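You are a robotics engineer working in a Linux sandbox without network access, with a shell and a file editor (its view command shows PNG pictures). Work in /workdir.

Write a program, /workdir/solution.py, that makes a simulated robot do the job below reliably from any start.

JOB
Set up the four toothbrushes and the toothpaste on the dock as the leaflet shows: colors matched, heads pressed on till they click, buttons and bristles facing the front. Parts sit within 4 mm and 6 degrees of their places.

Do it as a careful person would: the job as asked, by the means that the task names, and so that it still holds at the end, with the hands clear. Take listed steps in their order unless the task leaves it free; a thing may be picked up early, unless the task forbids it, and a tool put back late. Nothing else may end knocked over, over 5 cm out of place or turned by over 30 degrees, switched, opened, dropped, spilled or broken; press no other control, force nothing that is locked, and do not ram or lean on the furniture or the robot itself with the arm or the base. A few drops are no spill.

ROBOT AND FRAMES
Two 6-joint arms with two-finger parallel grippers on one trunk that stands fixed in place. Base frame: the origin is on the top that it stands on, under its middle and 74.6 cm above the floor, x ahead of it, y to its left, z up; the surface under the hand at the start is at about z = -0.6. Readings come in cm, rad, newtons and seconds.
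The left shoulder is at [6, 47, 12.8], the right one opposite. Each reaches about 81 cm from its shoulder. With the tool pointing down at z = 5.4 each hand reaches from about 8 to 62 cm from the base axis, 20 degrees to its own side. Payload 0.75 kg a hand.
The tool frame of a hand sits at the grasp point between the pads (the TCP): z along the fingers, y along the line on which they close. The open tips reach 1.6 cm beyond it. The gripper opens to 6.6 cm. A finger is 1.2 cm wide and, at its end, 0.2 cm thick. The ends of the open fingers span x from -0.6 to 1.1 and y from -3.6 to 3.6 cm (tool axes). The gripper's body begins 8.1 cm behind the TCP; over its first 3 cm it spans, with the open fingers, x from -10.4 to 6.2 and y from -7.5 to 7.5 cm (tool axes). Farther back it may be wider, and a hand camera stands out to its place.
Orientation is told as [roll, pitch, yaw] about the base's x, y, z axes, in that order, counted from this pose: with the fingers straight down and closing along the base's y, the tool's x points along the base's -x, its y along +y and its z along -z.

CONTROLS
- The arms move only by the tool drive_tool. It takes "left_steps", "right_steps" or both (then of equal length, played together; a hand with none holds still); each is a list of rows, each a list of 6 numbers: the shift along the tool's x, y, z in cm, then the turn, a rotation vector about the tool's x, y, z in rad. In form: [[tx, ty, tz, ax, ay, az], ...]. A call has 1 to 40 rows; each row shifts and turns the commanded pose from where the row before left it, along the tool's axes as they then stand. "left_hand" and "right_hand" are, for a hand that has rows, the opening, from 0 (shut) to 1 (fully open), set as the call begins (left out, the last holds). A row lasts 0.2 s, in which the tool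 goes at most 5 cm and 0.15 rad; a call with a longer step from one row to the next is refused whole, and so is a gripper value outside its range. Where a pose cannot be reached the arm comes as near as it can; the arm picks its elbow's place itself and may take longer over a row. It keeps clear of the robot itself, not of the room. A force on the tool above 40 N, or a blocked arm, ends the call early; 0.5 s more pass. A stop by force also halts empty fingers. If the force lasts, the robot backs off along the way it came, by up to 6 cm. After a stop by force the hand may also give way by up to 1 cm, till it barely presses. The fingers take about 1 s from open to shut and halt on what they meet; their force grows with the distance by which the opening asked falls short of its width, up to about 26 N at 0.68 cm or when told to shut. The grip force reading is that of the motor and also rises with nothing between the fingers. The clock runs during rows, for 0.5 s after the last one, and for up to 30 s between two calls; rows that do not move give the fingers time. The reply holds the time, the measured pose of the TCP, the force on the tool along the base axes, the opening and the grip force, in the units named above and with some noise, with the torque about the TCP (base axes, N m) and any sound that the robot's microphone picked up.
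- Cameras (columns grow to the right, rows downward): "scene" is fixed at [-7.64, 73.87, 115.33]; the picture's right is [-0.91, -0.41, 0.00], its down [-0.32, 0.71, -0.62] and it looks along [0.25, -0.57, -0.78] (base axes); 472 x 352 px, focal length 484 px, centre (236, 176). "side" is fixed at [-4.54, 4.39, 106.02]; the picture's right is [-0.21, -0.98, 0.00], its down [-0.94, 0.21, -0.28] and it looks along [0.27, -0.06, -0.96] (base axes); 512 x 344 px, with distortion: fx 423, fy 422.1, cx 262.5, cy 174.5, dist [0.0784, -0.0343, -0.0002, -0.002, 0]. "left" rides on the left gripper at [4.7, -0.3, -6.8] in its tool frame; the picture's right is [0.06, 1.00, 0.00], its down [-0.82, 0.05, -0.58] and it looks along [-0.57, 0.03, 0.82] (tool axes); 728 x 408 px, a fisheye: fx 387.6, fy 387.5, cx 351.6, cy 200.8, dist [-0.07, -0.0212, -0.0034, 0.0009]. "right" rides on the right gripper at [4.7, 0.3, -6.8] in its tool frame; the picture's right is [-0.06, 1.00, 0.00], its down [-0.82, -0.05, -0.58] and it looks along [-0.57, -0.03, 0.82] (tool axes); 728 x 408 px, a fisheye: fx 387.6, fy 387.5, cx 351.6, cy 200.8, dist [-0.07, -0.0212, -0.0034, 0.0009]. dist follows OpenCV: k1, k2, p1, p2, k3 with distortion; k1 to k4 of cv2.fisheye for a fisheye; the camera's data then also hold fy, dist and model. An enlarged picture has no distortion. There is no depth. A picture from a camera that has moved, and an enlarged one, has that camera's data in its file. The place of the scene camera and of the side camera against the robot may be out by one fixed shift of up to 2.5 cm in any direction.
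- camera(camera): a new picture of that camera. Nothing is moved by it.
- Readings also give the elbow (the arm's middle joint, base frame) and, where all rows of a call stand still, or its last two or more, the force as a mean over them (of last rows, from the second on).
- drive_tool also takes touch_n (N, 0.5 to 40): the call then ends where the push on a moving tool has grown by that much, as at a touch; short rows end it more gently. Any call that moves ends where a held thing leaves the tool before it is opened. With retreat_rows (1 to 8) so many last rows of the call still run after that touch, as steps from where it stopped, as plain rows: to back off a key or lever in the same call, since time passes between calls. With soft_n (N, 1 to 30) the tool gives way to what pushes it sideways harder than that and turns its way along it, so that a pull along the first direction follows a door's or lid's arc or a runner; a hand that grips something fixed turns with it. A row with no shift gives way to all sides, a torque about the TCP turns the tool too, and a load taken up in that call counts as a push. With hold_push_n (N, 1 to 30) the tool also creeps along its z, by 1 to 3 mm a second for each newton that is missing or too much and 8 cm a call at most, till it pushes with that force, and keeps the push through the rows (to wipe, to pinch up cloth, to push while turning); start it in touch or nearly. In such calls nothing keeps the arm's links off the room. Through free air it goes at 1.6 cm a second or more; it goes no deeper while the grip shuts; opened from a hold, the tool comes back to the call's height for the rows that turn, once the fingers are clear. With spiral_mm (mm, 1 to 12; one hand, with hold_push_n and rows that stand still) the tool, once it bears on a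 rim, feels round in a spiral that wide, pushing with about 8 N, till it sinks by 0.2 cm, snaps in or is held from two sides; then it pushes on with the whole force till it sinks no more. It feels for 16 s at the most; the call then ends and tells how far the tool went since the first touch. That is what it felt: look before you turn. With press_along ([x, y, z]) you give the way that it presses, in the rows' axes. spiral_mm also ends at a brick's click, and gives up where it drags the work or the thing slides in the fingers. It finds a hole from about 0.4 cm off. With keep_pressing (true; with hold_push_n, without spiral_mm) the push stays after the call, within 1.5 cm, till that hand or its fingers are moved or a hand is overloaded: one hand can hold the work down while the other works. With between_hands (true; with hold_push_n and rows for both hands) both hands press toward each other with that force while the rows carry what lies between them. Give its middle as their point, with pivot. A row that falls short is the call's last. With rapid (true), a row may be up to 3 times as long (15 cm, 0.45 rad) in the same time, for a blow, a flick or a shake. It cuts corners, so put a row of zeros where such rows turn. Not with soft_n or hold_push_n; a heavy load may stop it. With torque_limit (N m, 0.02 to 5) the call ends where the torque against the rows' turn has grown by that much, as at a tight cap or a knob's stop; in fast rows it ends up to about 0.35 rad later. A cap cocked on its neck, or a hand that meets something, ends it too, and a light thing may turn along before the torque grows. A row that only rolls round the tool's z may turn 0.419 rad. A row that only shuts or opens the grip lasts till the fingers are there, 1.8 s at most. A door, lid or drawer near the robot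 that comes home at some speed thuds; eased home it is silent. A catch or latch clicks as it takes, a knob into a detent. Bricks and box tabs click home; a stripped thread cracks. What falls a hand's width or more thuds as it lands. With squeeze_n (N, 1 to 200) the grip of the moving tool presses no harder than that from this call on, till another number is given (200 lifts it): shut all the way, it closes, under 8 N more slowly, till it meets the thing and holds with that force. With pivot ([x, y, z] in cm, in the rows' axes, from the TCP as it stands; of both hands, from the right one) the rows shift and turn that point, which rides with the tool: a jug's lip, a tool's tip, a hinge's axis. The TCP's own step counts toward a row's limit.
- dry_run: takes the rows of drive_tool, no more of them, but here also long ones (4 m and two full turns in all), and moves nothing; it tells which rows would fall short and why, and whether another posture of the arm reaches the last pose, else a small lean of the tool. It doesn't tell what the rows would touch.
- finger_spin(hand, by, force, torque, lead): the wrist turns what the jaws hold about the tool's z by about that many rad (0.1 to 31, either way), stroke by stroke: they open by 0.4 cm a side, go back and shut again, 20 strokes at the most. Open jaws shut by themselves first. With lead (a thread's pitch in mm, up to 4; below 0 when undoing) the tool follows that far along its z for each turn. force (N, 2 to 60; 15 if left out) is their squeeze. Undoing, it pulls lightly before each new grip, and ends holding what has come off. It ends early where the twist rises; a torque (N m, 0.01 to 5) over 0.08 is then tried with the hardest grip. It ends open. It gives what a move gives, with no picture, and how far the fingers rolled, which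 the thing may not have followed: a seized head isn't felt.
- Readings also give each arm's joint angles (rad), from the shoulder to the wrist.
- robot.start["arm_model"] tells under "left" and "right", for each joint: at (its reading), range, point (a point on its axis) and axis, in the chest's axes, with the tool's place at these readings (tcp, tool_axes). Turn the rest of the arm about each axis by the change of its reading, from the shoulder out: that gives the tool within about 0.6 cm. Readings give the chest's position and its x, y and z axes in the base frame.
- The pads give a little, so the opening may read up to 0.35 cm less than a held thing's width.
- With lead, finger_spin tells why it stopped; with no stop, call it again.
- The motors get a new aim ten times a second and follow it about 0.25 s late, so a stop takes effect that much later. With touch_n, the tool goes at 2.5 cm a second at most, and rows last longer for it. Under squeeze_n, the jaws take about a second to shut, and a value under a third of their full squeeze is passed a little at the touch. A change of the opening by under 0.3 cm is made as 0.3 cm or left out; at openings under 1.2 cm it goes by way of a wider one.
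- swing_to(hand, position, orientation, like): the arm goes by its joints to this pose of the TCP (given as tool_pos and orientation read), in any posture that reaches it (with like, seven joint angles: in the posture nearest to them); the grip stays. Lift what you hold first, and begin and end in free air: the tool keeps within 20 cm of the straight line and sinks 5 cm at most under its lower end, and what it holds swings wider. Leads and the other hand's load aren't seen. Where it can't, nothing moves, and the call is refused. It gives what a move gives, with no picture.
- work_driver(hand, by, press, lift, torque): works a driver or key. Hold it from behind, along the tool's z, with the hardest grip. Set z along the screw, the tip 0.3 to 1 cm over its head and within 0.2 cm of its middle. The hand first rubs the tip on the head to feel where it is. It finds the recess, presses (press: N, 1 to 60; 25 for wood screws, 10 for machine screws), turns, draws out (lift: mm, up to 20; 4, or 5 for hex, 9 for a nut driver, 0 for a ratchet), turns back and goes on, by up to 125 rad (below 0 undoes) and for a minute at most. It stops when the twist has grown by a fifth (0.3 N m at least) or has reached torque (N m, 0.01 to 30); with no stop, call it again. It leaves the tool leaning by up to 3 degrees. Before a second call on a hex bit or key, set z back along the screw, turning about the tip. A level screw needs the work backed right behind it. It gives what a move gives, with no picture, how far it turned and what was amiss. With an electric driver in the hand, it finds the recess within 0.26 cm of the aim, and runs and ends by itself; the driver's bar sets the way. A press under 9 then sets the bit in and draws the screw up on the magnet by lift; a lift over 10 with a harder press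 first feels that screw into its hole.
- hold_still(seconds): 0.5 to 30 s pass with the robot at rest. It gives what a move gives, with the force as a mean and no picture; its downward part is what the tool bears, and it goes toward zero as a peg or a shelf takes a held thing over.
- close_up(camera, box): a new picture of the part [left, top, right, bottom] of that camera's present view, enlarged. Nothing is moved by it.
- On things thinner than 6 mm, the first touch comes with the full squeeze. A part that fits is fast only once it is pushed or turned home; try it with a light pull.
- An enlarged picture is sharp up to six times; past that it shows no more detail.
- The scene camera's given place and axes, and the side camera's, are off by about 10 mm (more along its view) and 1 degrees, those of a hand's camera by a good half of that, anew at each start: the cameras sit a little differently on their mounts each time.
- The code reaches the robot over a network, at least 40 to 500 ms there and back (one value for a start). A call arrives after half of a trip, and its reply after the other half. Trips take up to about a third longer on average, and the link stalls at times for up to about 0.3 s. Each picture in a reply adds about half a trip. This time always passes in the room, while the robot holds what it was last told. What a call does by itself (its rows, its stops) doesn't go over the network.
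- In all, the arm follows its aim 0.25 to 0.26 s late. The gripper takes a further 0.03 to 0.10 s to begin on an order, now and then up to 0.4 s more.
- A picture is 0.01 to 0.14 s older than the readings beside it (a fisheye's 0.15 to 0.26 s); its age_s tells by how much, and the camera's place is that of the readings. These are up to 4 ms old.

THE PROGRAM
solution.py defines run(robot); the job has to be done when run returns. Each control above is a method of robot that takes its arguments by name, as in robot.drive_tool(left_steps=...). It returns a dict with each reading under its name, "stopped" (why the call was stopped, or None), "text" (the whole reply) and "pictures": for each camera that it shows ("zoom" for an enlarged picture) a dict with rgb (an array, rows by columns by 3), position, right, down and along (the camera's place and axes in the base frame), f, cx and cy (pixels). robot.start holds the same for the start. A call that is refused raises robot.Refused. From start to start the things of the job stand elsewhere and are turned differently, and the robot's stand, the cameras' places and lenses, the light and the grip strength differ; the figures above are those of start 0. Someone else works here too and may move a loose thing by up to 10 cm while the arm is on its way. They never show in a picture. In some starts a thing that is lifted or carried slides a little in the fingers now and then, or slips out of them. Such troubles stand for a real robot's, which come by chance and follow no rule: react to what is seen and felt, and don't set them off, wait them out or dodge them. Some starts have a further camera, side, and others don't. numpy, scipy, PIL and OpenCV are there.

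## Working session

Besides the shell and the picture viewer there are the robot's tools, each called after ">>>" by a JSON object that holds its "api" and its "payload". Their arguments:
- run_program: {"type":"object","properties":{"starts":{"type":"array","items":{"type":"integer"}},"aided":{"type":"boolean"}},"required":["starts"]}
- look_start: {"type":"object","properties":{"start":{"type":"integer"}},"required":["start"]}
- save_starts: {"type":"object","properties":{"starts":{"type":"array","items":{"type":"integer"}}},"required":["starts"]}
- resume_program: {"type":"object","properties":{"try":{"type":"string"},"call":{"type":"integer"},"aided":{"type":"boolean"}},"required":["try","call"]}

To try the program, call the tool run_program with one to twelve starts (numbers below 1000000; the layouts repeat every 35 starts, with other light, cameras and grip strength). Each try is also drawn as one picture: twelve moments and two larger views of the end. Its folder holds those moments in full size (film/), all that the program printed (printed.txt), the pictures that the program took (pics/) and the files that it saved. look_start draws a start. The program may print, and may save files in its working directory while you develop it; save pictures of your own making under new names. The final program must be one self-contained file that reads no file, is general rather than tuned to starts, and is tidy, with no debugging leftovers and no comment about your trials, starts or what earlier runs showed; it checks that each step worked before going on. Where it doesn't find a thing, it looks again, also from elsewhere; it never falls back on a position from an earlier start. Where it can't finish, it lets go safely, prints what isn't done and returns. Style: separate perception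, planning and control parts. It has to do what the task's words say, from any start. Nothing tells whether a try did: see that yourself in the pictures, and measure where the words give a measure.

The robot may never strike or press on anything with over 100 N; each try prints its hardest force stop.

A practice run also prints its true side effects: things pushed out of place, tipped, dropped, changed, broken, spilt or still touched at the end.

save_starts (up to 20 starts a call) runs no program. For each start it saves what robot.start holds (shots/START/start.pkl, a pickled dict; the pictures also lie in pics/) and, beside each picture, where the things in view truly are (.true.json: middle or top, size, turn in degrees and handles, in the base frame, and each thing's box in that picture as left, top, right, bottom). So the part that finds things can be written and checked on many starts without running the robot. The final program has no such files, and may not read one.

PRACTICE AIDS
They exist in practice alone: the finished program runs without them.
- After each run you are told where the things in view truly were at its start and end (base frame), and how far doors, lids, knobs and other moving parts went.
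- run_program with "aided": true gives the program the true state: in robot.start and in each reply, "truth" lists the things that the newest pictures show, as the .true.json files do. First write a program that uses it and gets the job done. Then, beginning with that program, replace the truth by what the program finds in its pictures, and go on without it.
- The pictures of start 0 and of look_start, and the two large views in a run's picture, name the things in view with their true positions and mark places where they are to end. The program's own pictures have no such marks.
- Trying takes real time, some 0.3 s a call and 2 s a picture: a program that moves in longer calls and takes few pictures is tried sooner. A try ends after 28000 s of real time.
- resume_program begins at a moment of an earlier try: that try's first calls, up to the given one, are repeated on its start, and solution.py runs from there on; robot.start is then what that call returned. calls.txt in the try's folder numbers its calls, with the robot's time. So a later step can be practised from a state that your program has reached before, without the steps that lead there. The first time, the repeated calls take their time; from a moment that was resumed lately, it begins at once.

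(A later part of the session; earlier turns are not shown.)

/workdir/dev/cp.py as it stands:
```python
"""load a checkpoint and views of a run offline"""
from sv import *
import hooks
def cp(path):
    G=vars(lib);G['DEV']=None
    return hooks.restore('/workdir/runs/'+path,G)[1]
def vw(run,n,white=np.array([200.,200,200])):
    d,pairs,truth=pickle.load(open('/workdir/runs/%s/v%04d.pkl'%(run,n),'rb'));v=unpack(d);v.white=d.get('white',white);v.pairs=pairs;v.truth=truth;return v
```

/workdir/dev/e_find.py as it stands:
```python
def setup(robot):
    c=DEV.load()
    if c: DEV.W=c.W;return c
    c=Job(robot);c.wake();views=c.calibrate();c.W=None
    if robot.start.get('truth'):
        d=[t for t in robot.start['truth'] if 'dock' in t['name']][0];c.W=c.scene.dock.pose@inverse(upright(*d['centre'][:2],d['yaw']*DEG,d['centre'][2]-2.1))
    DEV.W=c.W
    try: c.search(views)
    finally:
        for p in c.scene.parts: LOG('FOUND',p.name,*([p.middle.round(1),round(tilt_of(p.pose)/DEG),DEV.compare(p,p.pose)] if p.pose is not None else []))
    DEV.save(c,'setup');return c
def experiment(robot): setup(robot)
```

```bash
cd /workdir && cat src/70_control.py src/55_grasps.py
```

```text
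# ======================================================================================
# Control
# ======================================================================================

class Softness:
    """Tells how far an arm's soft joints stop short of their aims, and learns it better with each move."""

    # For each joint, in mrad: outright, for each N m of weight, by friction, and by friction for each N m.
    USUAL = np.array([[0, 0, 2, 0], [0, 2.7, 5.2, 1.1], [0, 2.3, 3, 0.8], [0, 10, 2.5, 0], [0, 10, 2.5, 0], [0, 0, 2.4, 0]])

    def __init__(self, kinematics):
        self.kinematics, self.rates = kinematics, self.USUAL / 1000
        self.information = np.eye(4) * (2.5 / (0.3 * self.USUAL + [1.5, 0.01, 0.5, 0.01]))[:, None] ** 2

    def strains(self, q, way):
        elbow, wrist, tool = self.kinematics.links(q[..., None, :] + np.vstack([np.eye(6), np.zeros(6)]) * 1e-4)
        energy = 0.088 * (elbow[..., 2, 3] - tool[..., 2, 0]) + 0.083 * wrist[..., 2, 3] + 0.034 * tool[..., 2, 3]
        torque = (energy[..., :6] - energy[..., 6:]) / 1e-4
        return np.stack(np.broadcast_arrays(1, torque, way, way * np.abs(torque)), -1)

    def aim(self, q, way):
        """The aim that brings joints which go the given ways to the angles q."""
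        return q + (self.strains(q, way) * self.rates).sum(-1)

    def learn(self, q, way, shortfall):
        strains = self.strains(q, way)[..., None]
        self.information += strains @ strains.swapaxes(1, 2)
        self.rates += np.linalg.solve(self.information, strains)[..., 0] * np.clip(shortfall, -0.008, 0.008)[:, None]


class Arm:
    """One arm with its gripper and camera.  `aim` is the commanded pose of its tool, `q` the posture that is read."""

    def __init__(self, robot, side):
        self.robot, self.side = robot, side
        self.lens = robot.start['pictures'][side]
        shoulder = np.add(robot.start['arm_model'][side]['point'][1], robot.start['chest position'])
        self.nominal = Kinematics(shoulder + BASE_HEIGHT[:3, 3], inverse(self.read_tool(robot.start)) @ read_camera(self.lens))
        self.true = self.nominal
        self.aim, self.way, self.softness = None, np.zeros(6), Softness(self.nominal)
        self.white = np.ones(3)
        self.load = self.in_hand = self.stance = None  # what it holds, its pose in the tool's frame, how it rested
        self.hitches = 0                               # how often putting this load down has failed
        self.note(robot.start)

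    def read_tool(self, reply):
        pose = shift(reply[f'{self.side}_tool_pos'])
        pose[:3, :3] = Rotation.from_euler('xyz', reply[f'{self.side}_orientation']).as_matrix()
        return BASE_HEIGHT @ pose @ DOWN

    def note(self, reply):
        self.reply = reply
        self.q = self.nominal.angles(self.read_tool(reply))
        self.width = reply[f'{self.side}_width']
        if self.load and 'snap' in str(reply.get('heard')):
            self.load.clicked = True

    @property
    def tool(self):
        return self.true.tool(self.q)

    @property
    def load_pose(self):
        return self.tool @ self.in_hand

    def take_aim(self):
        """Command the present posture outright: the aim is not known at the start or after a stop."""
        q = self.softness.aim(self.q, 0)
        self.aim = self.nominal.tool(q)
        pose = inverse(BASE_HEIGHT) @ self.aim @ DOWN
        try:
            self.note(self.robot.swing_to(
                hand=self.side, position=pose[:3, 3].tolist(), like=np.insert(q * MIRROR[self.side], 2, 0).tolist(),
                orientation=Rotation.from_matrix(pose[:3, :3]).as_euler('xyz').tolist()))
        except self.robot.Refused:
            self.aim = self.nominal.tool(self.q)

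    def send(self, aims, **options):
        """Play the aims, each in one row unless that would be too long."""
        rows = []
        for aim in aims:
            step = to_twist(inverse(self.aim) @ aim)
            for left in range(1 + int(max(norm(step[:3]) / 4.8, norm(step[3:]) / 0.145)), 0, -1):
                step = to_twist(inverse(self.aim) @ aim) / left
                rows.append(step[:3].round(2).tolist() + step[3:].round(4).tolist())
                self.aim = self.aim @ from_twist(rows[-1])
        for first in range(0, len(rows), 40):
            try:
                self.note(self.robot.drive_tool(**{f'{self.side}_steps': rows[first:first + 40]}, **options))
                reason = self.reply['stopped'] or 'out of reach' * ('out of reach' in self.reply['text'])
            except self.robot.Refused as refusal:
                reason = repr(refusal)
            if reason:
                self.take_aim()
                raise Setback(f'the {self.side} arm was stopped: {reason}')

    def follow(self, path, pace=1.0):
        """Go through the joint angles of a path, easing in and out."""
        path = np.vstack([np.linspace(a, b, 12, endpoint=False) for a, b in zip(path, path[1:])] + [path[-1]])
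        poses = self.nominal.tool(path)
        steps = to_twist(inverse(poses[:-1]) @ poses[1:])
        effort = np.max([norm(steps[:, :3]) / 3.6, norm(steps[:, 3:]) / 0.115, np.abs(np.diff(path, axis=0)).max(1) / 0.2], 0)
        progress = np.r_[0, np.cumsum(effort + 1e-9)] / pace
        count = int(progress[-1] + 3)
        speeds = np.minimum(np.minimum(np.arange(1, count + 1) / 2, (count - 0.5 - np.arange(count)) / 3), 1)
        marks = np.r_[np.cumsum(speeds) / speeds.sum(), 1]
        q = np.array([np.interp(marks * progress[-1], progress, joint) for joint in path.T]).T
        ways, turning_point = [], self.q
        for row in q:
            moved = np.abs(row - turning_point) > 0.001
            self.way = np.where(moved, np.sign(row - turning_point), self.way)
            turning_point = np.where(moved, row, turning_point)
            ways.append(self.way)
        self.send(self.nominal.tool(self.softness.aim(q, np.array(ways))))
        LOG('    short', self.side, pace, ((path[-1] - self.q) * 1000).round().astype(int), self.way.astype(int), (self.true.tool(path[-1]) - self.tool)[:3, 3].round(2))
        self.softness.learn(self.q, self.way, path[-1] - self.q)

    def line(self, *tools):
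        """Joint angles along straight lines from the present pose through the given ones."""
        poses = np.vstack([between(a, b, np.linspace(0.2, 1, 5)) for a, b in zip((self.tool,) + tools, tools)])
        path = np.vstack([self.q, self.true.angles(poses)])
        if not np.abs(np.diff(path, axis=0)).max() < 0.7:
            raise Setback(f'the {self.side} arm cannot go straight there')
        return path

    def slide(self, *tools, pace=0.5):
        self.follow(self.line(*tools), pace)

    def glide(self, *offsets):
        """Shift the aim by one offset after another, slowing toward the end of each."""
        aims = [self.aim]
        for offset in offsets:
            left = np.linspace(1, 0, 4 + int(norm(offset)))[1:] ** 2
            aims += list(shift(np.outer(1 - np.r_[left, 0], offset)) @ aims[-1])
        self.send(aims[1:])

    def come_again(self, retreat, correction):
        """Draw back and come the same way again, a little aside: on a short move alone the joints would stick."""
        self.glide(retreat + correction, -retreat)

    def bear_down(self, tool, force):
        """Aim so that the hand, held in this pose, presses straight down with the force (N)."""
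        q = self.true.angles(tool)
        torque = -force * self.true.levers(q, np.zeros(3))[:, 2] / 100
        self.way = np.sign(self.true.angles(up(-0.1) @ tool) - q) * (force > 0)
        aim = self.nominal.tool(self.softness.aim(q, self.way) + Softness.USUAL[:, 1] / 1000 * torque)
        self.send(between(self.aim, aim, [1 / 3, 2 / 3, 1]))

    def grip(self, opening, **options):
        self.send([self.aim], **{f'{self.side}_hand': float(np.clip(opening / FULL_OPENING, 0, 1))}, **options)

    def balls(self):
        """Balls that cover the hand as it is, with its load."""
        balls = hand_balls(self.width)
        if self.load:
            heights = np.arange(0.35, self.load.shape.height, 1.0)
            balls = np.vstack([balls, np.c_[apply(self.in_hand, on_axis(heights)), self.load.shape.radius(heights)]])
        return balls

    def sees(self, q, points):
        """Which points the camera has in its picture, past the fingers and the load, from each of the postures."""
        window = View({'rgb': np.zeros((114, 142, 3)), 'f': 100, 'cx': 71, 'cy': 57}, self.true.mount, self.white)
        for corners in finger_hulls(self.width) + ([apply(self.in_hand, self.load.shape.corners)] if self.load else []):
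            window.paint(window.free, corners, 0)
        return window.shows(apply(inverse(self.true.tool(q)), points))

    def look(self, points=None, breadth=0.54):
        """A view through the hand's camera: enlarged round the points, or else a share of its whole breadth."""
        height, width = self.lens['rgb'].shape[:2]
        pixels = np.c_[self.lens['cx'] + np.array([-0.5, 0.5]) * breadth * width, [0, height]]
        if points is not None:
            local = apply(inverse(self.true.camera(self.q)), points)
            angle = np.minimum(np.arctan2(norm(local[:, :2]), local[:, 2]), 1.2)
            bent = angle * np.polyval([*self.lens['dist'][::-1], 1], angle ** 2)
            pixels = unit(local[:, :2]) * bent[:, None] * self.lens['f'] + [self.lens['cx'], self.lens['cy']]
        low = np.clip(pixels.min(0) - 8, 0, [width - 80, height - 80])
        high = np.clip(pixels.max(0) + 8, low + 80, [width, height])
        picture = self.robot.close_up(camera=self.side, box=[int(edge) for edge in (*low, *high)])['pictures']['zoom']
        self.q = self.nominal.angles(read_camera(picture) @ inverse(self.nominal.mount))
        view = View(picture, self.true.camera(self.q), self.white)
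        for corners in finger_hulls(self.width):
            view.paint(view.free, apply(self.tool, corners), 0, 0.008 * view.f)
        return view


BASE_HEIGHT = up(0.6)


def read_camera(picture):
    pose = shift(picture['position'])
    pose[:3, :3] = Rotation.from_matrix(np.array([picture['right'], picture['down'], picture['along']]).T).as_matrix()
    return BASE_HEIGHT @ pose
BACK_OFF = np.array([2.6, 0, -6.5])


class Handling:
    """How a kind of part is handled.

    A hold is (height on the part, pitch of the fingers toward its foot in degrees, cost), with the camera on the
    side of the foot or, if `flipped`, of the top.  The fingers come with `opening` and meet the part at about `width`.
    `rise` is how far the part slides onto its seat, and `gates` are the narrow places (y, z) that its foot has to
    pass on that way.  It is let go `lift` over the seat."""

    def __init__(self, holds, flipped, opening, width, rise, gates=None, squeeze=200, lift=0.0):
        heights, pitches, self.costs = np.array(holds + flipped, float).T
        flips = np.pi * (np.arange(len(heights)) >= len(holds))
        self.grasps = shift(on_axis(heights)) @ turn(1, (90 + pitches) * DEG) @ turn(2, flips) @ shift(-PINCH)
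        self.usual = (flips == 0) & (pitches > 10)
        self.opening, self.width, self.squeeze = opening, width, squeeze
        self.rise, self.gates, self.lift = rise, np.pad(gates or [(0, rise)], ((0, 0), (1, 0))), lift


HANDLING = {
    HANDLE: Handling([(6, 25, 0.8), (6, 40, 0.3), (6.2, 52, 0), (10.7, 65, 0.4), (10.7, 78, 0.4)],
                     [(6, 20, 2)], opening=5.2, width=2.8, rise=2.78),
    RING: Handling([(1.05, 30, 0.6), (1.1, 45, 0.2), (1.12, 60, 0), (1.1, 75, 0), (1, 90, 0)], [],
                   opening=4.2, width=2.5, rise=2.83, gates=[(0, 0.61)]),
    HEAD: Handling([(2.5, 15, 0.4), (2.5, 30, 0.3), (3.4, 22, 0.6), (4.2, 22, 0.9), (3, 0, 2), (3.4, -20, 2),
                    (3.4, 45, 0.1), (3.4, 60, 0), (3.4, 75, 0)],
                   [(2.6, 20, 0.4), (3.4, 10, 0.3), (3.4, 28, 0.4), (4.2, 20, 0.4), (3.4, -15, 2)],
                   opening=2.3, width=0.9, rise=2.13, lift=1.35),
    COVER: Handling([(2.6, 28, 0.9), (3.2, 45, 0.5), (4.2, 58, 0.2), (5.5, 70, 0), (6.5, 80, 0)], [(4.2, 10, 2)],
                    opening=4.3, width=2.5, rise=7.6, gates=[(-0.15, 7.6), (0, 0.75)], squeeze=14),
    PASTE: Handling([(6, 25, 0.8), (6, 40, 0.3), (7, 52, 0), (10.5, 65, 0.3), (11, 78, 0.3)], [(6, 10, 2)],
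                    opening=5.8, width=3.5, rise=2.78)}


def efforts(space, tools, rise):
    """How awkward it is to reach the tool poses, to back off from them and to rise from them; inf if impossible."""
    poses = np.stack([tools @ shift(BACK_OFF), tools @ shift(BACK_OFF / 2), tools, up(rise) @ tools], -3)
    q = space.kinematics.angles(poses)
    usable = in_range(q).all(-1) & (np.abs(np.diff(q, axis=-2)).max((-1, -2), initial=0) < 0.9)
    result = np.full(usable.shape, np.inf)
    if usable.any():
        q = q[usable].reshape(-1, 6)
        free = space.clearances(q)[1] + 0.15
        free[:, :len(space.balls)] /= np.clip(0.37 - 0.12 * space.balls[:, 2], 0.2, 1)  # the fingertips need least room
        leeway, slack = free.min(1), np.minimum(q - JOINT_LOW, JOINT_HIGH - q).min(1)
        cost = np.where((leeway > 0.25) & (slack > 0.02), 0.5 / np.maximum(leeway, 0.25) ** 2 + 0.05 / slack, np.inf)
        result[usable] = cost.reshape(-1, 4).max(1)
    return result


def whim(part, shape):
    """Random costs that grow with a part's setbacks, so that a failed way is not taken again and again."""
    return RANDOM.uniform(0, 0.05 + 0.5 * min(part.setbacks, 4), shape)


class Route:
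    """The cheapest ways to bring a part to its goal: directly, or by standing it down to take it anew.

    `stations` are the poses where it may stand, the goal first; at each it may have any of the TURNS."""

    STOPOVER, DETOUR = 3.0, 10.0

    def __init__(self, shape, spaces, stations):
        self.handling, self.spaces = HANDLING[shape], spaces
        self.poses = stations[:, None] @ TURNS
        tools = self.poses[:, :, None] @ self.handling.grasps
        effort = np.stack([efforts(space, tools, self.handling.rise + 2.5) for space in spaces.values()], -1)
        count = len(TURNS)
        # By station, turn of the part, turn of the grasp on the part, hold and arm.
        effort = effort[:, (np.arange(count)[:, None] + np.arange(count)) % count] + self.handling.costs[:, None] / 2
        left_to_turn = np.abs(wrap(np.arange(count) * 2 * np.pi / count)) * (shape in FRONTS)
        self.from_station = np.full(self.poses.shape[:2], np.inf)
        self.from_station[0] = 1.5 * (left_to_turn > 0) + 0.8 * left_to_turn
        for _ in range(3):
            self.from_hand = (effort + self.from_station[..., None, None, None]).min((0, 1))
            self.from_station[1:] = self.STOPOVER + (effort[1:] + self.from_hand).min((2, 3, 4))

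    def grasps(self, pose, ground):
        """Tool poses for the part in a pose, resting at the given height, and the route's cost by each with each arm."""
        lies = tilt_of(pose) > 1
        roll = wrap(np.arctan2(pose[2, 1], pose[2, 0]) * len(TURNS)) / len(TURNS) * lies
        # The closing fingers line up a part that lies a little askew between them.
        skews = np.array([0, -10, 10, -20, 20] if lies else [0]) * DEG
        tools = pose @ turn(2, roll) @ TURNS[:, None] @ self.handling.grasps
        pinches = shift(apply(tools, PINCH[None])[..., 0, :])
        tools = pinches @ turn(2, skews[:, None, None]) @ inverse(pinches) @ tools
        tips = apply(tools, finger_hulls(0)[0])[..., 2].min(-1)
        tools[..., 2, 3] += np.maximum(ground + 0.1 - tips, 0)
        level = np.abs(tools[..., 2, 1]) < (0.06 if lies else 0.3)
        cost = np.full(level.shape + (len(self.spaces),), np.inf)
        cost[level] = np.stack([efforts(space, tools[level], 3.5) for space in self.spaces.values()], -1)
        cost += np.minimum(self.from_hand, self.DETOUR) + self.handling.costs[:, None] / 2
        return tools, cost + 25 * skews[:, None, None, None] ** 2

    def pick(self, part, ground):
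        """The cost, the arm and the tool pose of the best grasp."""
        tools, cost = self.grasps(part.pose, ground)
        best = cheapest(cost + whim(part, cost.shape))
        return cost[best], list(self.spaces)[best[3]], tools[best[:3]]

    def place(self, side, in_hand, stances, aside):
        """Whether the best place for the part that an arm holds is its goal, and the part's pose there.

        A part that cannot be stood up from this grasp is laid down in one of the `stances`, but handier."""
        space = self.spaces[side]
        cost = self.from_station + efforts(space, self.poses @ inverse(in_hand), self.handling.rise + 2.5)
        if aside:
            cost[0] = np.inf
        if cost.min() < self.DETOUR + self.STOPOVER:
            best = cheapest(cost)
            return best[0] == 0, self.poses[best]
        for stance in stances:
            poses = self.poses[1:, ::4] @ stance
            cost = efforts(space, up(0.2) @ poses @ inverse(in_hand), 2)
            usable = np.isfinite(cost)
            if usable.any():
                cost[usable] += [min(self.grasps(pose, 0)[1].min(), 99) for pose in poses[usable]]
                return False, poses[cheapest(cost)]
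        raise Setback('there is no place to put the load')


def plan_twist(spaces, part, angle):
    """The arm and tool pose with which to turn a standing part by an angle, and how much of it this grasp can do."""
    handling = HANDLING[part.shape]
    tools = part.pose @ TURNS[:, None] @ handling.grasps[handling.usual]
    effort = np.stack([efforts(space, tools, -handling.lift) for space in spaces.values()], -1)
    effort += handling.costs[handling.usual, None]
    step = 2 * np.pi / len(TURNS)
    strokes = np.minimum(np.arange(1, abs(angle) // step + 2) * step, abs(angle))
    worst = np.maximum.accumulate([np.roll(effort, -index * int(np.sign(angle)), 0) for index in range(len(strokes) + 1)])
    rest = abs(angle) - strokes
    best = cheapest(worst[1:] + (1.5 * (rest > 0) + 2 * rest)[:, None, None, None] + whim(part, effort.shape))
    return list(spaces)[best[3]], tools[best[1:3]], np.sign(angle) * strokes[best[0]]


def centred(in_hand):
    """A part's pose in the hand once the closing fingers have brought its axis into their middle plane."""
    in_hand = shift(-PINCH) @ in_hand
    axis = in_hand[:3, 2]
    in_hand = from_twist(np.r_[0, 0, 0, np.cross(axis, unit(axis * [1, 0, 1]))]) @ in_hand
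    in_hand[1, 3] = 0
    return shift(PINCH) @ in_hand


def free_spots(scene, count):
    """Poses on the table, in front of the robot and apart from each other, that have the most room round them."""
    places = np.pad(grid((13, -30), (42, 31), 2), ((0, 0), (0, 1)))
    room = np.min([shape.distance(apply(inverse(pose), places + [0, 0, 0.5]), 9) for shape, pose in scene.solids()], 0)
    worth = np.where(room > 3.5, room - 0.15 * np.abs(places[:, 1]), -np.inf)
    spots = []
    while len(spots) < count and np.isfinite(worth).any():
        place = places[np.argmax(worth)]
        spots.append(shift(place))
        worth[norm(places - place) < 9] = -np.inf
    return spots
```

```bash
cd /workdir && cat src/15_models.py src/37_detect.py src/38_spin.py src/30_fit.py
```

```text
COLOURS = ('blue', 'pink', 'green', 'orange')
SOCKET_X = {'blue': -12.5, 'pink': -6.5, 'green': -0.5, 'orange': 5.5, 'teal': 12.2}
SOCKET_FLOOR, SOCKET_TOP = 1.42, 4.2
HANDLE_SHOULDER, RING_HEIGHT, TRAY_TOP = 12.17, 0.7, 0.8
WORK_AREA = (-6, -68), (66, 58)
LEAFLET_LEAN = turn(0, -32 * DEG)


def on_axis(heights):
    return np.outer(heights, [0, 0, 1.0])


def build_dock():
    shape = Shape('dock')
    for colour, x in SOCKET_X.items():
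        outer, inner = (2.285, 1.86) if colour == 'teal' else (1.937, 1.497)
        shape.lathe([(SOCKET_FLOOR, outer), (SOCKET_TOP, outer)], 0.9, 0.5, (x, 0))
        shape.rim(SOCKET_TOP, outer, 20, 0.7, (x, 0)).rim(SOCKET_TOP, inner, 20, 1, (x, 0))
        if colour != 'teal':
            shape.rim(1.62, outer + 0.01, 16, 1, (x, 0)).rim(2.34, outer + 0.01, 16, 1, (x, 0))
    border = [(13.763 * sx + 2.225 * np.cos(angle), 2.256 * sy + 2.225 * np.sin(angle))
              for quarter, (sx, sy) in enumerate([(1, 1), (-1, 1), (-1, -1), (1, -1)])
              for angle in (quarter + np.linspace(0, 1, 5)) * np.pi / 2]
    for z, weight in ((1.376, 1), (0.287, 0.6)):
        shape.line([(x, y, z) for x, y in border + border[:1]], 1.1, weight)
    for x, y in ((15.9, 2), (13.5, 4.4), (15.1, 3.6)):
        shape.box([-x, -y, 0], [x, y, 1.3])
    shape.probe([(x, 0, 1.5) for x in (-13, -9.5, -3.5, 2.5, 8.7, 13)], 3.2, 6.5, (0, 1, 0))
    return shape.probe([(0, y, 1.5) for y in (-2, 2)], 14.7, 18)


def build_tray():
    shape = Shape('tray').box([-11, -8, 0], [11, 8, TRAY_TOP])
    for z, weight in ((TRAY_TOP, 1), (0.05, 0.4)):
        shape.line([(x, y, z) for x, y in ((11, 8), (-11, 8), (-11, -8), (11, -8), (11, 8))], 1, weight)
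    for x in (-8.25, -2.75, 2.75, 8.25):
        shape.lathe([(TRAY_TOP, 0.9), (1.8, 0.9)], 9, at=(x, 5.48)).rim(1.8, 0.9, 12, 1, (x, 5.48))
        shape.lathe([(TRAY_TOP, 0.7), (1.4, 0.7), (1.45, 0.32), (2, 0.32)], 9, at=(x, 0))
        shape.lathe([(TRAY_TOP, 0.18), (2.2, 0.18)], 9, at=(x, -5.5))
    shape.probe([(x, 0, TRAY_TOP) for x in (-9.5, 0, 9.5)], 7, 9.5, (0, 1, 0))
    return shape.probe([(0, y, TRAY_TOP) for y in (-6.5, -3, 3, 6.5)], 10, 12.5)


def build_leaflet():
    shape = Shape('leaflet').box([-21.1, 0, 0], [21.1, 14, 31])
    shape.line([(-21.1, 0, 28), (-21.1, 0, 0.7), (21.1, 0, 0.7), (21.1, 0, 28)], 1)
    ends = [[(x, 0, z), (x, 0, z + 1.5), (1.2 * x, 0, z), (1.3 * x, 0, z)] for x in (-19.8, 19.8) for z in (2, 5)]
    foot = [[(x, 0, 2.1), (x + 1, 0, 2.4), (x, -1, -0.6), (x + 1, -1.6, -1)] for x in (-19, -10, -2, 8, 18)]
    shape.probes = np.array(ends + foot)
    return shape


def build_handle():
    shape = Shape('handle')
    shape.lathe([(0, 1.44), (3, 1.46), (8.5, 1.455), (10.3, 1.395), (HANDLE_SHOULDER, 1.305)], 0.45)
    shape.lathe([(HANDLE_SHOULDER, 0.556), (12.78, 0.556)], 0.2).lathe([(12.78, 0.24), (14.8, 0.24), (15, 0.12)], 0.2)
    shape.rim(0.05, 1.44, 20, 0.5).rim(2.87, 1.48, 20).rim(3.2, 1.48, 20)
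    return shape.rim(HANDLE_SHOULDER, 1.305, 24).rim(12.78, 0.556, 12)


def build_shaft():
    """A handle's upper end."""
    shape = Shape('shaft').lathe([(10.3, 1.395), (HANDLE_SHOULDER, 1.305)], 0.3).rim(HANDLE_SHOULDER, 1.305, 40)
    shape.lathe([(HANDLE_SHOULDER, 0.556), (12.78, 0.556)], 0.15).rim(12.78, 0.556, 32)
    return shape.lathe([(12.78, 0.24), (14.8, 0.24), (15, 0.12)], 0.1)


def build_ring():
    shape = Shape('ring').lathe([(0, 1.3), (0.6, 1.3), (RING_HEIGHT, 1.24)], 0.3)
    return shape.rim(0.02, 1.3, 32).rim(0.6, 1.3, 32, 0.6).rim(0.69, 1.245, 32).rim(0.69, 0.66, 20)


def build_head():
    shape = Shape('head')
    shape.lathe([(0, 0.98), (0.44, 0.985), (2.15, 0.585), (3.98, 0.36), (5.4, 0.333)], 0.18)
    return shape.rim(0.01, 0.98, 24).rim(0.36, 0.99, 24).box([-0.55, -0.8, 5.4], [0.55, 0.42, 7.6])


def build_cover():
    shape = Shape('cover', 36).lathe([(0, 1.28), (7.87, 1.27), (8.4, 0.497)], 0.35)
    return shape.rim(0, 1.28, 24).rim(0, 1.06, 24).rim(8.4, 0.497, 16).rim(7.87, 1.27, 24, 0.6)


def build_paste():
    shape = Shape('toothpaste')
    shape.lathe([(0, 1.8), (3.57, 1.81), (10.59, 1.815), (13.78, 1.745), (14.2, 1.39)], 0.5)
    shape.rim(0.15, 1.8, 24, 0.5).rim(3.57, 1.82, 24).rim(10.59, 1.82, 24)
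    return shape.rim(11.49, 1.8, 24).rim(14.2, 1.39, 24)


def build_fingertips():
    """The open fingers' edges that their camera sees, in the tool's frame."""
    edge = np.array([[1.592, 4.259, -1.282], [0.767, 3.521, 1.718], [0.767, 3.342, 1.718], [-0.137, 3.281, 1.551],
                     [-1.265, 3.608, -1.449]])
    return Shape('fingertips').line(edge, 0.1).line(edge * [1, -1, 1], 0.1)


FINGERTIPS = build_fingertips()
DOCK, TRAY, LEAFLET = build_dock(), build_tray(), build_leaflet()
HANDLE, RING, HEAD, COVER, PASTE = build_handle(), build_ring(), build_head(), build_cover(), build_paste()
ROUND = np.linspace(0, 2 * np.pi, 40, endpoint=False)
BUTTON = np.c_[0.55 * np.cos(ROUND), np.full(len(ROUND), -1.53), 7.96 + 0.94 * np.sin(ROUND)]
HANDLE_WITH_BUTTON = build_handle().loop(BUTTON, 1.5)
# The patch that tells a part's front, and the piece that hides it from behind, as corners of convex bodies.
FRONTS = {HANDLE: (BUTTON, np.c_[1.45 * np.cos(ROUND), 1.45 * np.sin(ROUND), np.resize([3, 12], len(ROUND))]),
          HEAD: (box_corners([-0.46, -0.84, 5.52], [0.46, 0, 7.34]), box_corners([-0.52, 0, 5.4], [0.52, 0.4, 7.55]))}
# What shows beneath a part as it is put on: a shape in its support's frame, and the heights over its seat that matter.
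SEATS = {HANDLE: DOCK, PASTE: DOCK, RING: build_shaft(), HEAD: build_shaft().mount(RING, HANDLE_SHOULDER),
         COVER: Shape('brush').mount(RING, HANDLE_SHOULDER).mount(HEAD, HANDLE_SHOULDER + RING_HEIGHT)}
MOUTHS = {HANDLE: [2.8], PASTE: [2.8], RING: [0.8, 1.5], HEAD: [0.3, 1.5], COVER: [2, 6]}
# The band where a part wears its colour, from one (r, z) to another.
BANDS = {HANDLE: [(1.45, 3.6), (1.35, 11.6)], RING: [(0.85, 0.7), (1.3, 0.55)], HEAD: [(0.97, 0.16), (0.97, 0.3)],
         COVER: [(1.27, 1), (1.27, 7)], PASTE: [(1.8, 4), (1.8, 10)]}
TRUNK = Shape('trunk').lathe([(0, 6.3), (5, 6.3), (14, 4), (100, 3)], 999)
ARM_BASE = Shape('arm base').box([-22, -10.2, 0], [10.2, 10.2, 1.2]).lathe([(1, 9), (2.5, 6.5), (17, 6)], 999)
ARM_BASE.box([-19, -5, 0], [0, 5, 6])
PARKED_ARM = Shape('parked arm').box([-20, -8, 20], [28, 8, 70])


class Thing:
    """A thing on the table: its shape and colour, its pose (None while unknown) and where on what it belongs."""

    def __init__(self, shape, colour, support=None, seat=None):
        self.shape, self.colour, self.support, self.seat = shape, colour, support, seat
        self.name = f'{colour} {shape.name}'
        self.pose = self.last_place = None
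        self.tries = self.setbacks = 0
        self.held = self.front_known = self.clicked = self.done = False

    def lose(self, place):
        """The thing is no longer where it was, but likely near the given place."""
        self.pose, self.last_place = None, place
        self.held = self.front_known = self.clicked = self.done = False

    @property
    def lost_near_seat(self):
        return (self.last_place is not None and self.support is not None and self.support.pose is not None
                and norm((self.last_place - self.goal[:3, 3])[:2]) < 12)

    @property
    def middle(self):
        return apply(self.pose, self.shape.bounds).mean(0)

    @property
    def corners(self):
        return apply(self.pose, self.shape.corners)

    @property
    def goal(self):
        return self.support.pose @ self.seat

    def over_seat(self, place):
        """A point that is given as seen from the goal."""
        return apply(self.goal, place[None])[0]

    @property
    def mouth(self):
        """Points round the place where the part goes onto its support."""
        return around(apply(self.goal, on_axis(MOUTHS[self.shape])), 1.4)

    @property
    def offset(self):
        """The pose as seen from the goal."""
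        return inverse(self.goal) @ self.pose

    def sits(self, lift=0.0):
        """Whether it stands on its seat, or leans up to `lift` over it, however it is turned."""
        offset = self.offset
        return norm(offset[:2, 3]) < 0.6 and -0.45 < offset[2, 3] < lift + 0.3 and tilt_of(offset) < 0.1 + 0.1 * lift


class Scene:
    """All that is known of the table, whose top is the plane z = 0.  `parts` is in the leaflet's order."""

    def __init__(self, shoulders):
        self.dock, self.tray, self.leaflet = Thing(DOCK, 'white'), Thing(TRAY, 'wood'), Thing(LEAFLET, 'white')
        sockets = {colour: shift([x, 0, SOCKET_FLOOR]) for colour, x in SOCKET_X.items()}
        handles = [Thing(HANDLE, colour, self.dock, sockets[colour]) for colour in COLOURS]
        on_ring = up(HANDLE_SHOULDER + RING_HEIGHT)
        self.steps = [handles,
                      [Thing(RING, handle.colour, handle, up(HANDLE_SHOULDER)) for handle in handles],
                      [Thing(HEAD, handle.colour, handle, on_ring) for handle in handles],
                      [Thing(COVER, 'clear', handle, on_ring) for handle in handles],
                      [Thing(PASTE, 'teal', self.dock, sockets['teal'])]]
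        self.parts = sum(self.steps, [])
        self.things = [self.dock, self.tray, self.leaflet] + self.parts
        self.bases = {side: upright(*shoulder[:2], 0) for side, shoulder in shoulders.items()}

    def missing(self):
        return [thing for thing in self.things if thing.pose is None and not thing.held]

    def set_down(self, thing, pose):
        """Note a thing's new pose; what is seated on it has gone along."""
        thing.pose = pose
        for part in self.parts:
            if part.support is thing and part.done:
                self.set_down(part, part.goal)

    def solids(self, without=()):
        """(shape, pose) of all that stands on the table."""
        things = [(thing.shape, thing.pose) for thing in self.things if thing.pose is not None and thing not in without]
        return things + [(TRUNK, np.eye(4))] + [(ARM_BASE, pose) for pose in self.bases.values()]

    def screens(self, without=()):
        """The solids that hide other things."""
        return [(shape, pose) for shape, pose in self.solids(without) if shape not in (COVER, TRAY)]

    def ground(self, points):
        """The points (x, y) with the height of what a thing would rest on there."""
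        points = np.pad(points[:, :2], ((0, 0), (0, 1)))
        for thing, top in ((self.tray, TRAY_TOP), (self.dock, SOCKET_FLOOR)):
            if thing.pose is not None:
                points[(np.abs(apply(inverse(thing.pose), points)) < thing.shape.bounds[1])[:, :2].all(1), 2] = top
        return points
def best_views(views, points, screens, count):
    """The views that show the points largest."""
    def merit(view):
        seen = view.shows(points) & ~hidden(view.eye, points, screens)
        return seen.mean() ** 2 * view.f / norm(points.mean(0) - view.eye)

    merits = np.array([merit(view) for view in views])
    return [views[index] for index in np.argsort(-merits)[:count] if merits[index] > 0.4 * merits.max()]


def find_large(views, thing, screens=(), slack=(0, 0)):
    """The best fit of the dock, the tray or the leaflet; `slack` is what the cameras' height and tilt may be off."""
    (stances, shifts, turns), = stances_of(thing.shape)
    shifts, turns = np.add(shifts, [0, 0, slack[0]]), np.add(turns, [slack[1], slack[1], 0])
    fits = [Fit(None, None, 0.0, 0.0)]
    for pose in scan_contrast(views, thing, stances, np.pad(grid(*WORK_AREA, 1), ((0, 0), (0, 1))), 3):
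        chosen = best_views(views, apply(pose, thing.shape.probes[:, :2].reshape(-1, 3)), screens, 4)
        for start in pose @ standing(1 if thing.shape is LEAFLET else 2):
            fits.append(fit_shape(chosen, thing.shape, start, spread(start, shift(start[:3, 3]), shifts, turns),
                                  screens, tries=80 // max(len(chosen), 1)))
    return max(fits, key=lambda fit: fit.score * (fit.shown > 0.5))


def unexplained_grain(view, scene):
    """The view's edges without those of the things that are known."""
    mask = view.free.copy()
    for shape, pose in scene.solids([scene.tray]):
        corners = apply(pose, shape.hull * [1, shape is not LEAFLET, 1])
        if shape not in (TRUNK, ARM_BASE) and (apply(view.back, corners)[:, 2] > 0).any():
            view.paint(mask, corners, 0, 3)
    return view.grain * mask


def guesses(view, scene, shape):
    """Poses, with their covariances, at which the view may show a missing part of the shape."""
    places = scene.ground(grid(*WORK_AREA, 0.33))
    for solid, pose in scene.solids(scene.things):
        places = places[solid.distance(apply(inverse(pose), places), 1) > 0.5]
    for stances, shifts, turns in stances_of(shape):
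        wanted = sum(part.shape is shape for part in scene.missing())
        if wanted:
            for pose in scan_outlines(view, unexplained_grain(view, scene), shape, stances, places, wanted + 2):
                depth = 0.4 * np.r_[unit(apply(inverse(pose), view.eye[None])[0]), 0, 0, 0]
                yield pose, spread(pose, shift((pose @ up(shape.height / 2))[:3, 3]), shifts, turns) + np.outer(depth, depth)


def overlaps(shape, pose, solids):
    """Whether a part in this pose would stand inside one of the solids."""
    points = apply(pose, on_axis(np.linspace(0.2, 0.8, 5) * shape.height))
    return any((other.distance(apply(inverse(place), points), 1) < 0.15).mean() > 0.3 for other, place in solids)


def colour_of(view, shape, pose):
    """The colour that a part wears, or 'clear' if it shows none."""
    eye = apply(inverse(pose), view.eye[None])[0]
    angles = np.arctan2(eye[1], eye[0]) + np.linspace(-0.8, 0.8, 9)
    points = apply(pose @ turn(2, angles), np.insert(np.linspace(*BANDS[shape], 5), 1, 0, 1)).reshape(-1, 3)
    tint = np.median(view.tints(view.pixels_at(points)), 0)
    if norm(tint) < (0.45 if shape is COVER else 0.15):
        return 'clear'
    return max(COLOURS + ('teal',), key=lambda colour: tint @ unit(np.array(TINTS[colour])))


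def fit_again(view, thing, screens, slack):
    """Fit a thing near where it is known to be, `slack` being how far it may have shifted."""
    def fit_from(pose, pivot, rise, turns):
        return fit_shape([view], thing.shape, pose, spread(pose, shift(pivot), [slack, slack, rise], turns), screens)

    if tilt_of(thing.pose) > 20 * DEG:
        return fit_from(thing.pose, thing.middle, 0.2, 0.05)
    foot = thing.pose[:3, 3]
    erect = shift(foot) @ turn(2, yaw_of(thing.pose))
    if thing.support is None:
        # The tray looks nearly the same both ways round.
        fits = [fit_from(pose, foot, 0.12, [0.003, 0.003, slack / 15]) for pose in erect @ standing(1 + (thing.shape is TRAY))]
        return fits[-1] if fits[-1].score > fits[0].score + 0.02 else fits[0]
    fit = fit_from(erect, foot, 0.12, [0.03 if thing.shape is RING else 0.012] * 2 + [1e-4])
    leaning = fit if fit.score > 0.8 else fit_from(thing.pose, foot, 0.4, [0.08, 0.08, 1e-4])
    return leaning if leaning.score > fit.score + 0.1 else fit


def fit_in_hand(view, shape, tool, in_hand):
    """Fit a held part where it was in the hand; if that is poor, also as if it had slid and swung."""
    pinch = tool @ shift(PINCH)

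    def fit_from(slide, swing, slack):
        pose = pinch @ turn(1, swing) @ shift(-PINCH) @ in_hand @ up(slide)
        return fit_shape([view], shape, pose, spread(pose, pinch, [slack, 0.06, slack], [0.025, 0.3 * slack, 0.025]))

    unmoved = fit_from(0, 0, 0.15)
    if unmoved.score > 0.78:
        return unmoved
    moved = max((fit_from(slide * shape.height, swing, 0.35) for slide in (0.07, 0, -0.07, -0.14, -0.21)
                 for swing in (-0.5, -0.25, 0, 0.25, 0.5)), key=lambda fit: fit.score * (fit.shown > 0.6 * unmoved.shown))
    return moved if moved.score > unmoved.score + 0.08 else unmoved
def front_mask(view, shape, pose):
    """The pixels that show a part's button or bristles."""
    patch, shield = FRONTS[shape]
    mask = view.paint(np.zeros_like(view.free), apply(pose, patch), 1)
    if apply(inverse(pose), view.eye[None])[0, 1] > patch[:, 1].max():
        view.paint(mask, apply(pose, shield), 0)
    return mask & view.free


def front_evidence(view, shape, colour, pose):
    """For each of the TURNS of a part, the area (cm2) that looks like its front, less the area that does not."""
    cue = view.cue(colour)
    odds = np.clip(4 * (cue - 0.6) if shape is HEAD else 4 * (0.4 - cue), -1, 1)
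    masks = (front_mask(view, shape, turned) for turned in pose @ TURNS)
    pixel = norm(apply(pose, FRONTS[shape][0]).mean(0) - view.eye) / view.f
    return np.array([cv2.mean(odds, mask)[0] * cv2.countNonZero(mask) for mask in masks]) * pixel ** 2


def tuft_turn(view, pose):
    """The small turn about its axis that lines a head up with the streaks of its tufts."""
    rows, columns = np.nonzero(front_mask(view, HEAD, pose))
    grey = cv2.GaussianBlur(view.rgb.astype(np.float32).sum(2), (0, 0), 1)
    slopes = np.stack([cv2.Scharr(grey, -1, 1, 0)[rows, columns], cv2.Scharr(grey, -1, 0, 1)[rows, columns]], 1)
    flat = (np.c_[columns, rows] - view.centre) / view.f
    planes = unit(np.c_[slopes, -(slopes * flat).sum(1)]) @ (view.back @ pose)[:3, :3]
    angles = np.arange(-20, 20, 0.25) * DEG
    askew = planes[:, :2] @ [-np.sin(angles), np.cos(angles)]
    return angles[np.argmax(np.sqrt(norm(slopes)) @ np.exp(-0.5 * (askew / 0.05) ** 2))]


def fine_turn(view, shape, pose, screens):
    """The small turn that brings a part's pose onto its front; None if the view does not serve for that."""
    patch = apply(pose, FRONTS[shape][0])
    x, y, z = unit(view.eye - patch.mean(0)) @ pose[:3, :3]
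    LOG('  from', np.arctan2(x, -y) / DEG, np.arcsin(z) / DEG)
    if not view.shows(patch).all() or hidden(view.eye, patch, screens).any():
        return None
    if shape is HEAD:
        return tuft_turn(view, pose) if z > 0.3 and y < 0.4 else None
    if -y < abs(x) or z > 0.82:
        return None
    fit = fit_shape([view], HANDLE_WITH_BUTTON, pose, spread(pose, pose, 0.03, [0.003, 0.003, 0.1]), screens)
    return yaw_of(inverse(pose) @ fit.pose)
class Fit:
    """Where a shape was found: pose, its covariance, the share of its edges that were seen (score),
    and the share that could be seen at all (shown)."""

    def __init__(self, pose, cov, score, shown):
        self.pose, self.cov, self.score, self.shown = pose, cov, score, shown

    def good(self, shown):
        return self.score > 0.55 and self.shown > shown


def hidden(eye, points, screens):
    """Which points lie behind one of the screens, given as (shape, pose)."""
    result = np.zeros(len(points), bool)
    for shape, pose in screens:
        local = apply(inverse(pose), np.vstack([eye, points]))
        if (local.min(0) < shape.bounds[1]).all() and (local.max(0) > shape.bounds[0]).all():
            result |= shape.hides(local[0], local[1:], 0.03)
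    return result


def visible_edges(view, shape, pose, screens):
    """Edge samples of a shape that a view can show, and the share that they are of its outline."""
    samples = shape.outline(apply(inverse(pose), view.eye[None])[0])
    points = apply(pose, samples[:, :3])
    seen = view.shows(points)
    if seen.any():
        seen[seen] = ~hidden(view.eye, points[seen], screens)
    return samples[seen], samples[seen, 6].sum() / (samples[:, 6].sum() + 1e-9)


def edge_motion(view, pose, samples):
    """Pixels and picture normals of edge samples, and how a twist of the pose moves them along these."""
    relative = view.back @ pose
    points = apply(relative, samples[:, :3])
    tangents = samples[:, 3:6] @ relative[:3, :3].T
    flat = points[:, :2] / points[:, 2:]
    along = unit(tangents[:, :2] - flat * tangents[:, 2:])
    normals = np.stack([-along[:, 1], along[:, 0]], 1)
    pull = (np.c_[normals, -(normals * flat).sum(1)] * view.f / points[:, 2:]) @ relative[:3, :3]
    return flat * view.f + view.centre, normals, np.c_[pull, np.cross(samples[:, :3], pull)]


def align(motion, offsets, strengths, weights, pull, starts, width):
    """Slide edge samples onto picture edges from several starts; return the best step and its information.

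    Steps are in units of the prior's deviations, and `pull` is where the prior's middle lies."""
    trust = 60 / max(weights.sum(), 40)
    squares = (motion[:, :, None] * motion[:, None, :]).reshape(len(motion), -1)
    steps = starts
    for sigma in np.geomspace(max(width, 1.5), 1.2, 9 if width > 3 else 4):
        gaps = offsets - (steps @ motion.T).astype(np.float32)[..., None]
        shares = strengths * np.exp(gaps * gaps * np.float32(-0.5 / sigma ** 2))
        match = shares.max(2)
        shares *= (weights * trust / (shares.sum(2) + 0.25))[..., None] / sigma
        information = (shares.sum(2) @ squares).reshape(-1, 6, 6) + np.eye(6)
        steps = np.linalg.solve(information, ((shares * offsets).sum(2) @ motion + pull)[..., None])[..., 0]
    best = np.argmax(match @ weights / weights.sum() - 0.004 * ((steps - pull) ** 2).sum(1))
    return steps[best], information[best], match[best] @ weights / weights.sum()


def fit_shape(views, shape, pose, cov, screens=(), tries=40):
    """Fit a shape to the edges in the views, near a pose with the given covariance.

    `screens` lists (shape, pose) of things that may hide it."""
    views = [view.coarsened(shape.detail * norm(view.eye - apply(pose, shape.marks[:, :3]).mean(0))) for view in views]
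    values, vectors = np.linalg.eigh(cov)
    root = vectors * np.sqrt(np.maximum(values, 1e-12))
    scatter = np.random.default_rng(0).normal(size=(tries, 6)) * 1.2
    scatter[0] = 0
    gone = np.zeros(6)
    for scale, count in ((1, tries), (0.25, max(1, tries // 4)), (0, 1)):
        found, shown = [], 0
        for view in views:
            samples, share = visible_edges(view, shape, pose, screens)
            if len(samples) >= 8:
                pixels, normals, motion = edge_motion(view, pose, samples)
                motion = motion @ root
                reach = int(np.clip(2.8 * scale * np.percentile(norm(motion), 80), 6, 110))
                found.append((motion, *view.edges_across(pixels, normals, reach), samples[:, 6]))
                shown = max(shown, share)
        if not found:
            return Fit(pose, cov, 0.0, 0.0)
        motion, offsets, strengths, weights = (np.concatenate(column) for column in zip(*found))
        width = min(0.6 * scale * np.median(norm(motion)), 25)
        step, information, score = align(motion, offsets, strengths, weights, -gone, scale * scatter[:count], width)
        pose = pose @ from_twist(root @ step)
        gone += step
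    return Fit(pose, root @ np.linalg.inv(information) @ root.T, score, shown)
```

```bash
cd /workdir && cat dev/lg.sh dev/track.py dev/fin.py; cat dev/e_step.py; cat dev/build.py; ls runs | tail -8
```

```text
#!/bin/bash
# lg.sh run from to [exclude regex]
awk -v a=$2 -v b=$3 '$1>=a && $1<=b' /workdir/runs/$1/log.txt | grep -Ev "short|from|shut|ODD|front|CHECKP|${4:-zzzz}" | awk '{$2="";$3="";print}' | sed -E 's/([0-9]\.[0-9]{2})[0-9]+/\1/g; s/\[ /[/g; s/ \]/]/g; s/ +/ /g; s/(\b)0\./\1./g' | cut -c1-150
"""changes of true yaw/pos of seated handles and heads over a run"""
import sys,glob,pickle,numpy as np
run='/workdir/runs/'+sys.argv[1];last={}
for f in sorted(glob.glob(run+'/v*.pkl')):
    T=pickle.load(open(f,'rb'))[2];d=[t for t in T if 'dock' in t['name']]
    if d: D=d[0]
    a=np.radians(D['yaw']);R=np.array([[np.cos(a),np.sin(a)],[-np.sin(a),np.cos(a)]])
    for t in T:
        p=R@(np.array(t['centre'])-D['centre'])[:2];z=round(t['centre'][2]-D['centre'][2]+2.1,1)
        if abs(p[1])<1 and abs(p[0])<15 and t['name'] in('brush head','toothbrush handle') and z<(18.5 if 'head' in t['name'] else 9.1):
            k=(t['name'][-6:],int(round((p[0]+12.5)/6)));y=(t['yaw']-D['yaw']+180)%360-180
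            if k not in last or abs(y-last[k])>1.5: print(f[-8:-4],k,y,z,end='; ');last[k]=y
print()
"""end state from the last saved truth of aided runs"""
import sys,glob,pickle,numpy as np
for run in sorted(glob.glob('/workdir/runs/%s*'%sys.argv[1])):
    T=pickle.load(open(sorted(glob.glob(run+'/v*.pkl'))[-1],'rb'))[2]
    d=[t for t in T if 'dock' in t['name']][0];a=np.radians(d['yaw']);R=np.array([[np.cos(a),np.sin(a)],[-np.sin(a),np.cos(a)]])
    print(run[14:])
    for t in sorted(T,key=lambda t:t['name']):
        p=R@(np.array(t['centre'])-d['centre'])[:2]
        if abs(p[1])<3 and abs(p[0])<15 and t is not d: print('   %-18s'%t['name'][-18:],p.round(1),round(t['centre'][2]-d['centre'][2]+2.1,1),'yaw',(t['yaw']-d['yaw']+180)%360-180,'tilt',t['tilt'])
exec(open('/workdir/dev/e_find.py').read())
def experiment(robot):
    c=setup(robot)
    n=eval(open('/workdir/dev/steps.txt').read())
    if n==5: c.do_all();c.withdraw();LOG('END',[p.name for p in c.scene.parts if not p.done]);print('END')
    else:
        for i in n: c.do_step(c.scene.steps[i])
import glob,sys,re
src='\n\n'.join(open(f).read() for f in sorted(glob.glob('/workdir/src/*.py')))
open('/workdir/dev/lib.py','w').write(src+'\nLOG=lambda *a:None\nSHOW=lambda *a:None\n')
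if 'final' in sys.argv: open('/workdir/solution.py','w').write(re.sub(r'(?m)^ *(LOG|SHOW)\(.*\n','',src))
elif len(sys.argv)>1:
    open('/workdir/solution.py','w').write(src.replace('def run(robot)','def run_job(robot)')+'\n\n'+open('/workdir/dev/'+sys.argv[1]+'.py').read()+'''
def run(robot):
    import sys,traceback;sys.path.insert(0,'/workdir/dev');import hooks
    dev=hooks.Dev(robot,globals())
    try: experiment(dev)
    except Exception: LOG(traceback.format_exc());print(traceback.format_exc()[-300:])
''')
033_start15
033_start28
033_start31
033_start5
034_start15
034_start28
034_start31
034_start5
```

```bash
cd /workdir && cat dev/mock.py; python3 dev/track.py runs/034_start28 | head -50
```

```text
"""offline run of the job's logic and planning from a setup checkpoint: ideal arm, stubbed perception"""
import sys; sys.path.insert(0,'/workdir/dev')
from cp import *
import re,time,glob,collections,traceback
class Robot:
    Refused=KeyboardInterrupt
    def __init__(s,no):
        s.start=pickle.load(open(f'/workdir/shots/0/start.pkl','rb'));s.t=0;s.width={k:6.6 for k in SIDES};s.T={};s.want=0
    def reply(s):
        r=dict(stopped=None,text='',heard='snap' if s.press else None)
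        for k,T in s.T.items():
            p=inverse(BASE_HEIGHT)@T@DOWN
            r.update({k+'_tool_pos':p[:3,3],k+'_orientation':Rotation.from_matrix(p[:3,:3]).as_euler('xyz'),k+'_width':s.width[k],k+'_force':0,k+'_grasp_force':0})
        return r
    def drive_tool(s,**k):
        s.press=any(f.name=='press' for f in traceback.extract_stack(limit=5))
        for side in SIDES:
            for row in k.get(side+'_steps',[]): s.T[side]=s.T[side]@from_twist(row);s.t+=.2
            if side+'_hand' in k: s.width[side]=6.6*k[side+'_hand'] or s.want
        s.t+=.8;return s.reply()
    def close_up(s,camera,box):
        T=inverse(BASE_HEIGHT)@s.T[camera]@s.job.arms[camera].nominal.mount
        return {'pictures':{'zoom':dict(rgb=np.zeros((60,60,3),np.uint8),f=40,cx=30,cy=30,position=T[:3,3],right=T[:3,0],down=T[:3,1],along=T[:3,2])}}
def play(run,verbose=0):
    log=open('/workdir/runs/%s/log.txt'%run).read();n=int(re.search(r'(\d+) .*CHECKPOINT setup',log)[1]);old=cp('%s/cp%04d.pkl'%(run,n))
    lib.Softness.USUAL=lib.Softness.USUAL*0
    r=Robot(0);j=r.job=lib.Job(r);j.scene.bases=old.scene.bases;count=collections.Counter();worst=collections.defaultdict(float)
    for a,b in zip(j.scene.things,old.scene.things): a.pose=b.pose
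    for k,a in j.arms.items():
        b=old.arms[k];a.nominal,a.true,a.q,a.lens=b.nominal,b.true,b.q,b.lens;a.aim=r.T[k]=a.nominal.tool(a.q)
    def LOG(*a):
        count[a[0]]+=1
        if a[0] in('PICK','TWIST'): r.want=[HANDLING[p.shape].width for p in j.scene.parts if p.name==a[1]][0]
        if a[0]=='PICK': k=a[1].split()[1];worst[k]=max(worst[k],round(float(a[2]),1))
        if a[0] in ('PICK','PUT','TWIST') and verbose or verbose>1: print('%.0f'%r.t,*[round(float(x),2) if isinstance(x,(float,np.floating)) else x for x in a])
        if count['SETBACK']>14: raise Stuck('limit')
    class DEV: compare=save=lambda *a:''
    lib.LOG=LOG;lib.DEV=DEV
    lib.fit_shape=lambda views,shape,pose,cov,*a,**k:Fit(pose,cov,.9,.9)
    spin={}
    def evidence(view,shape,colour,pose):
        first=(shape,colour) not in spin;spin[shape,colour]=1
        return np.eye(36)[lib.RANDOM.integers(36) if first else 0]
    lib.front_evidence=evidence;lib.fine_turn=lambda *a:0.0
    t=time.process_time()
    try: j.do_all()
    except Stuck as e: print('STUCK',e)
    j.withdraw()
    print(run,'sim %.0f cpu %.0f'%(r.t,time.process_time()-t),{k:count[k] for k in('PICK','TWIST','SETBACK')},dict(worst),[p.name for p in j.scene.parts if not p.done])
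    return j
if __name__=='__main__':
    for run in sorted(glob.glob('/workdir/runs/%s'%sys.argv[1])): play(run[14:],int(sys.argv[2]) if len(sys.argv)>2 else 0)
```

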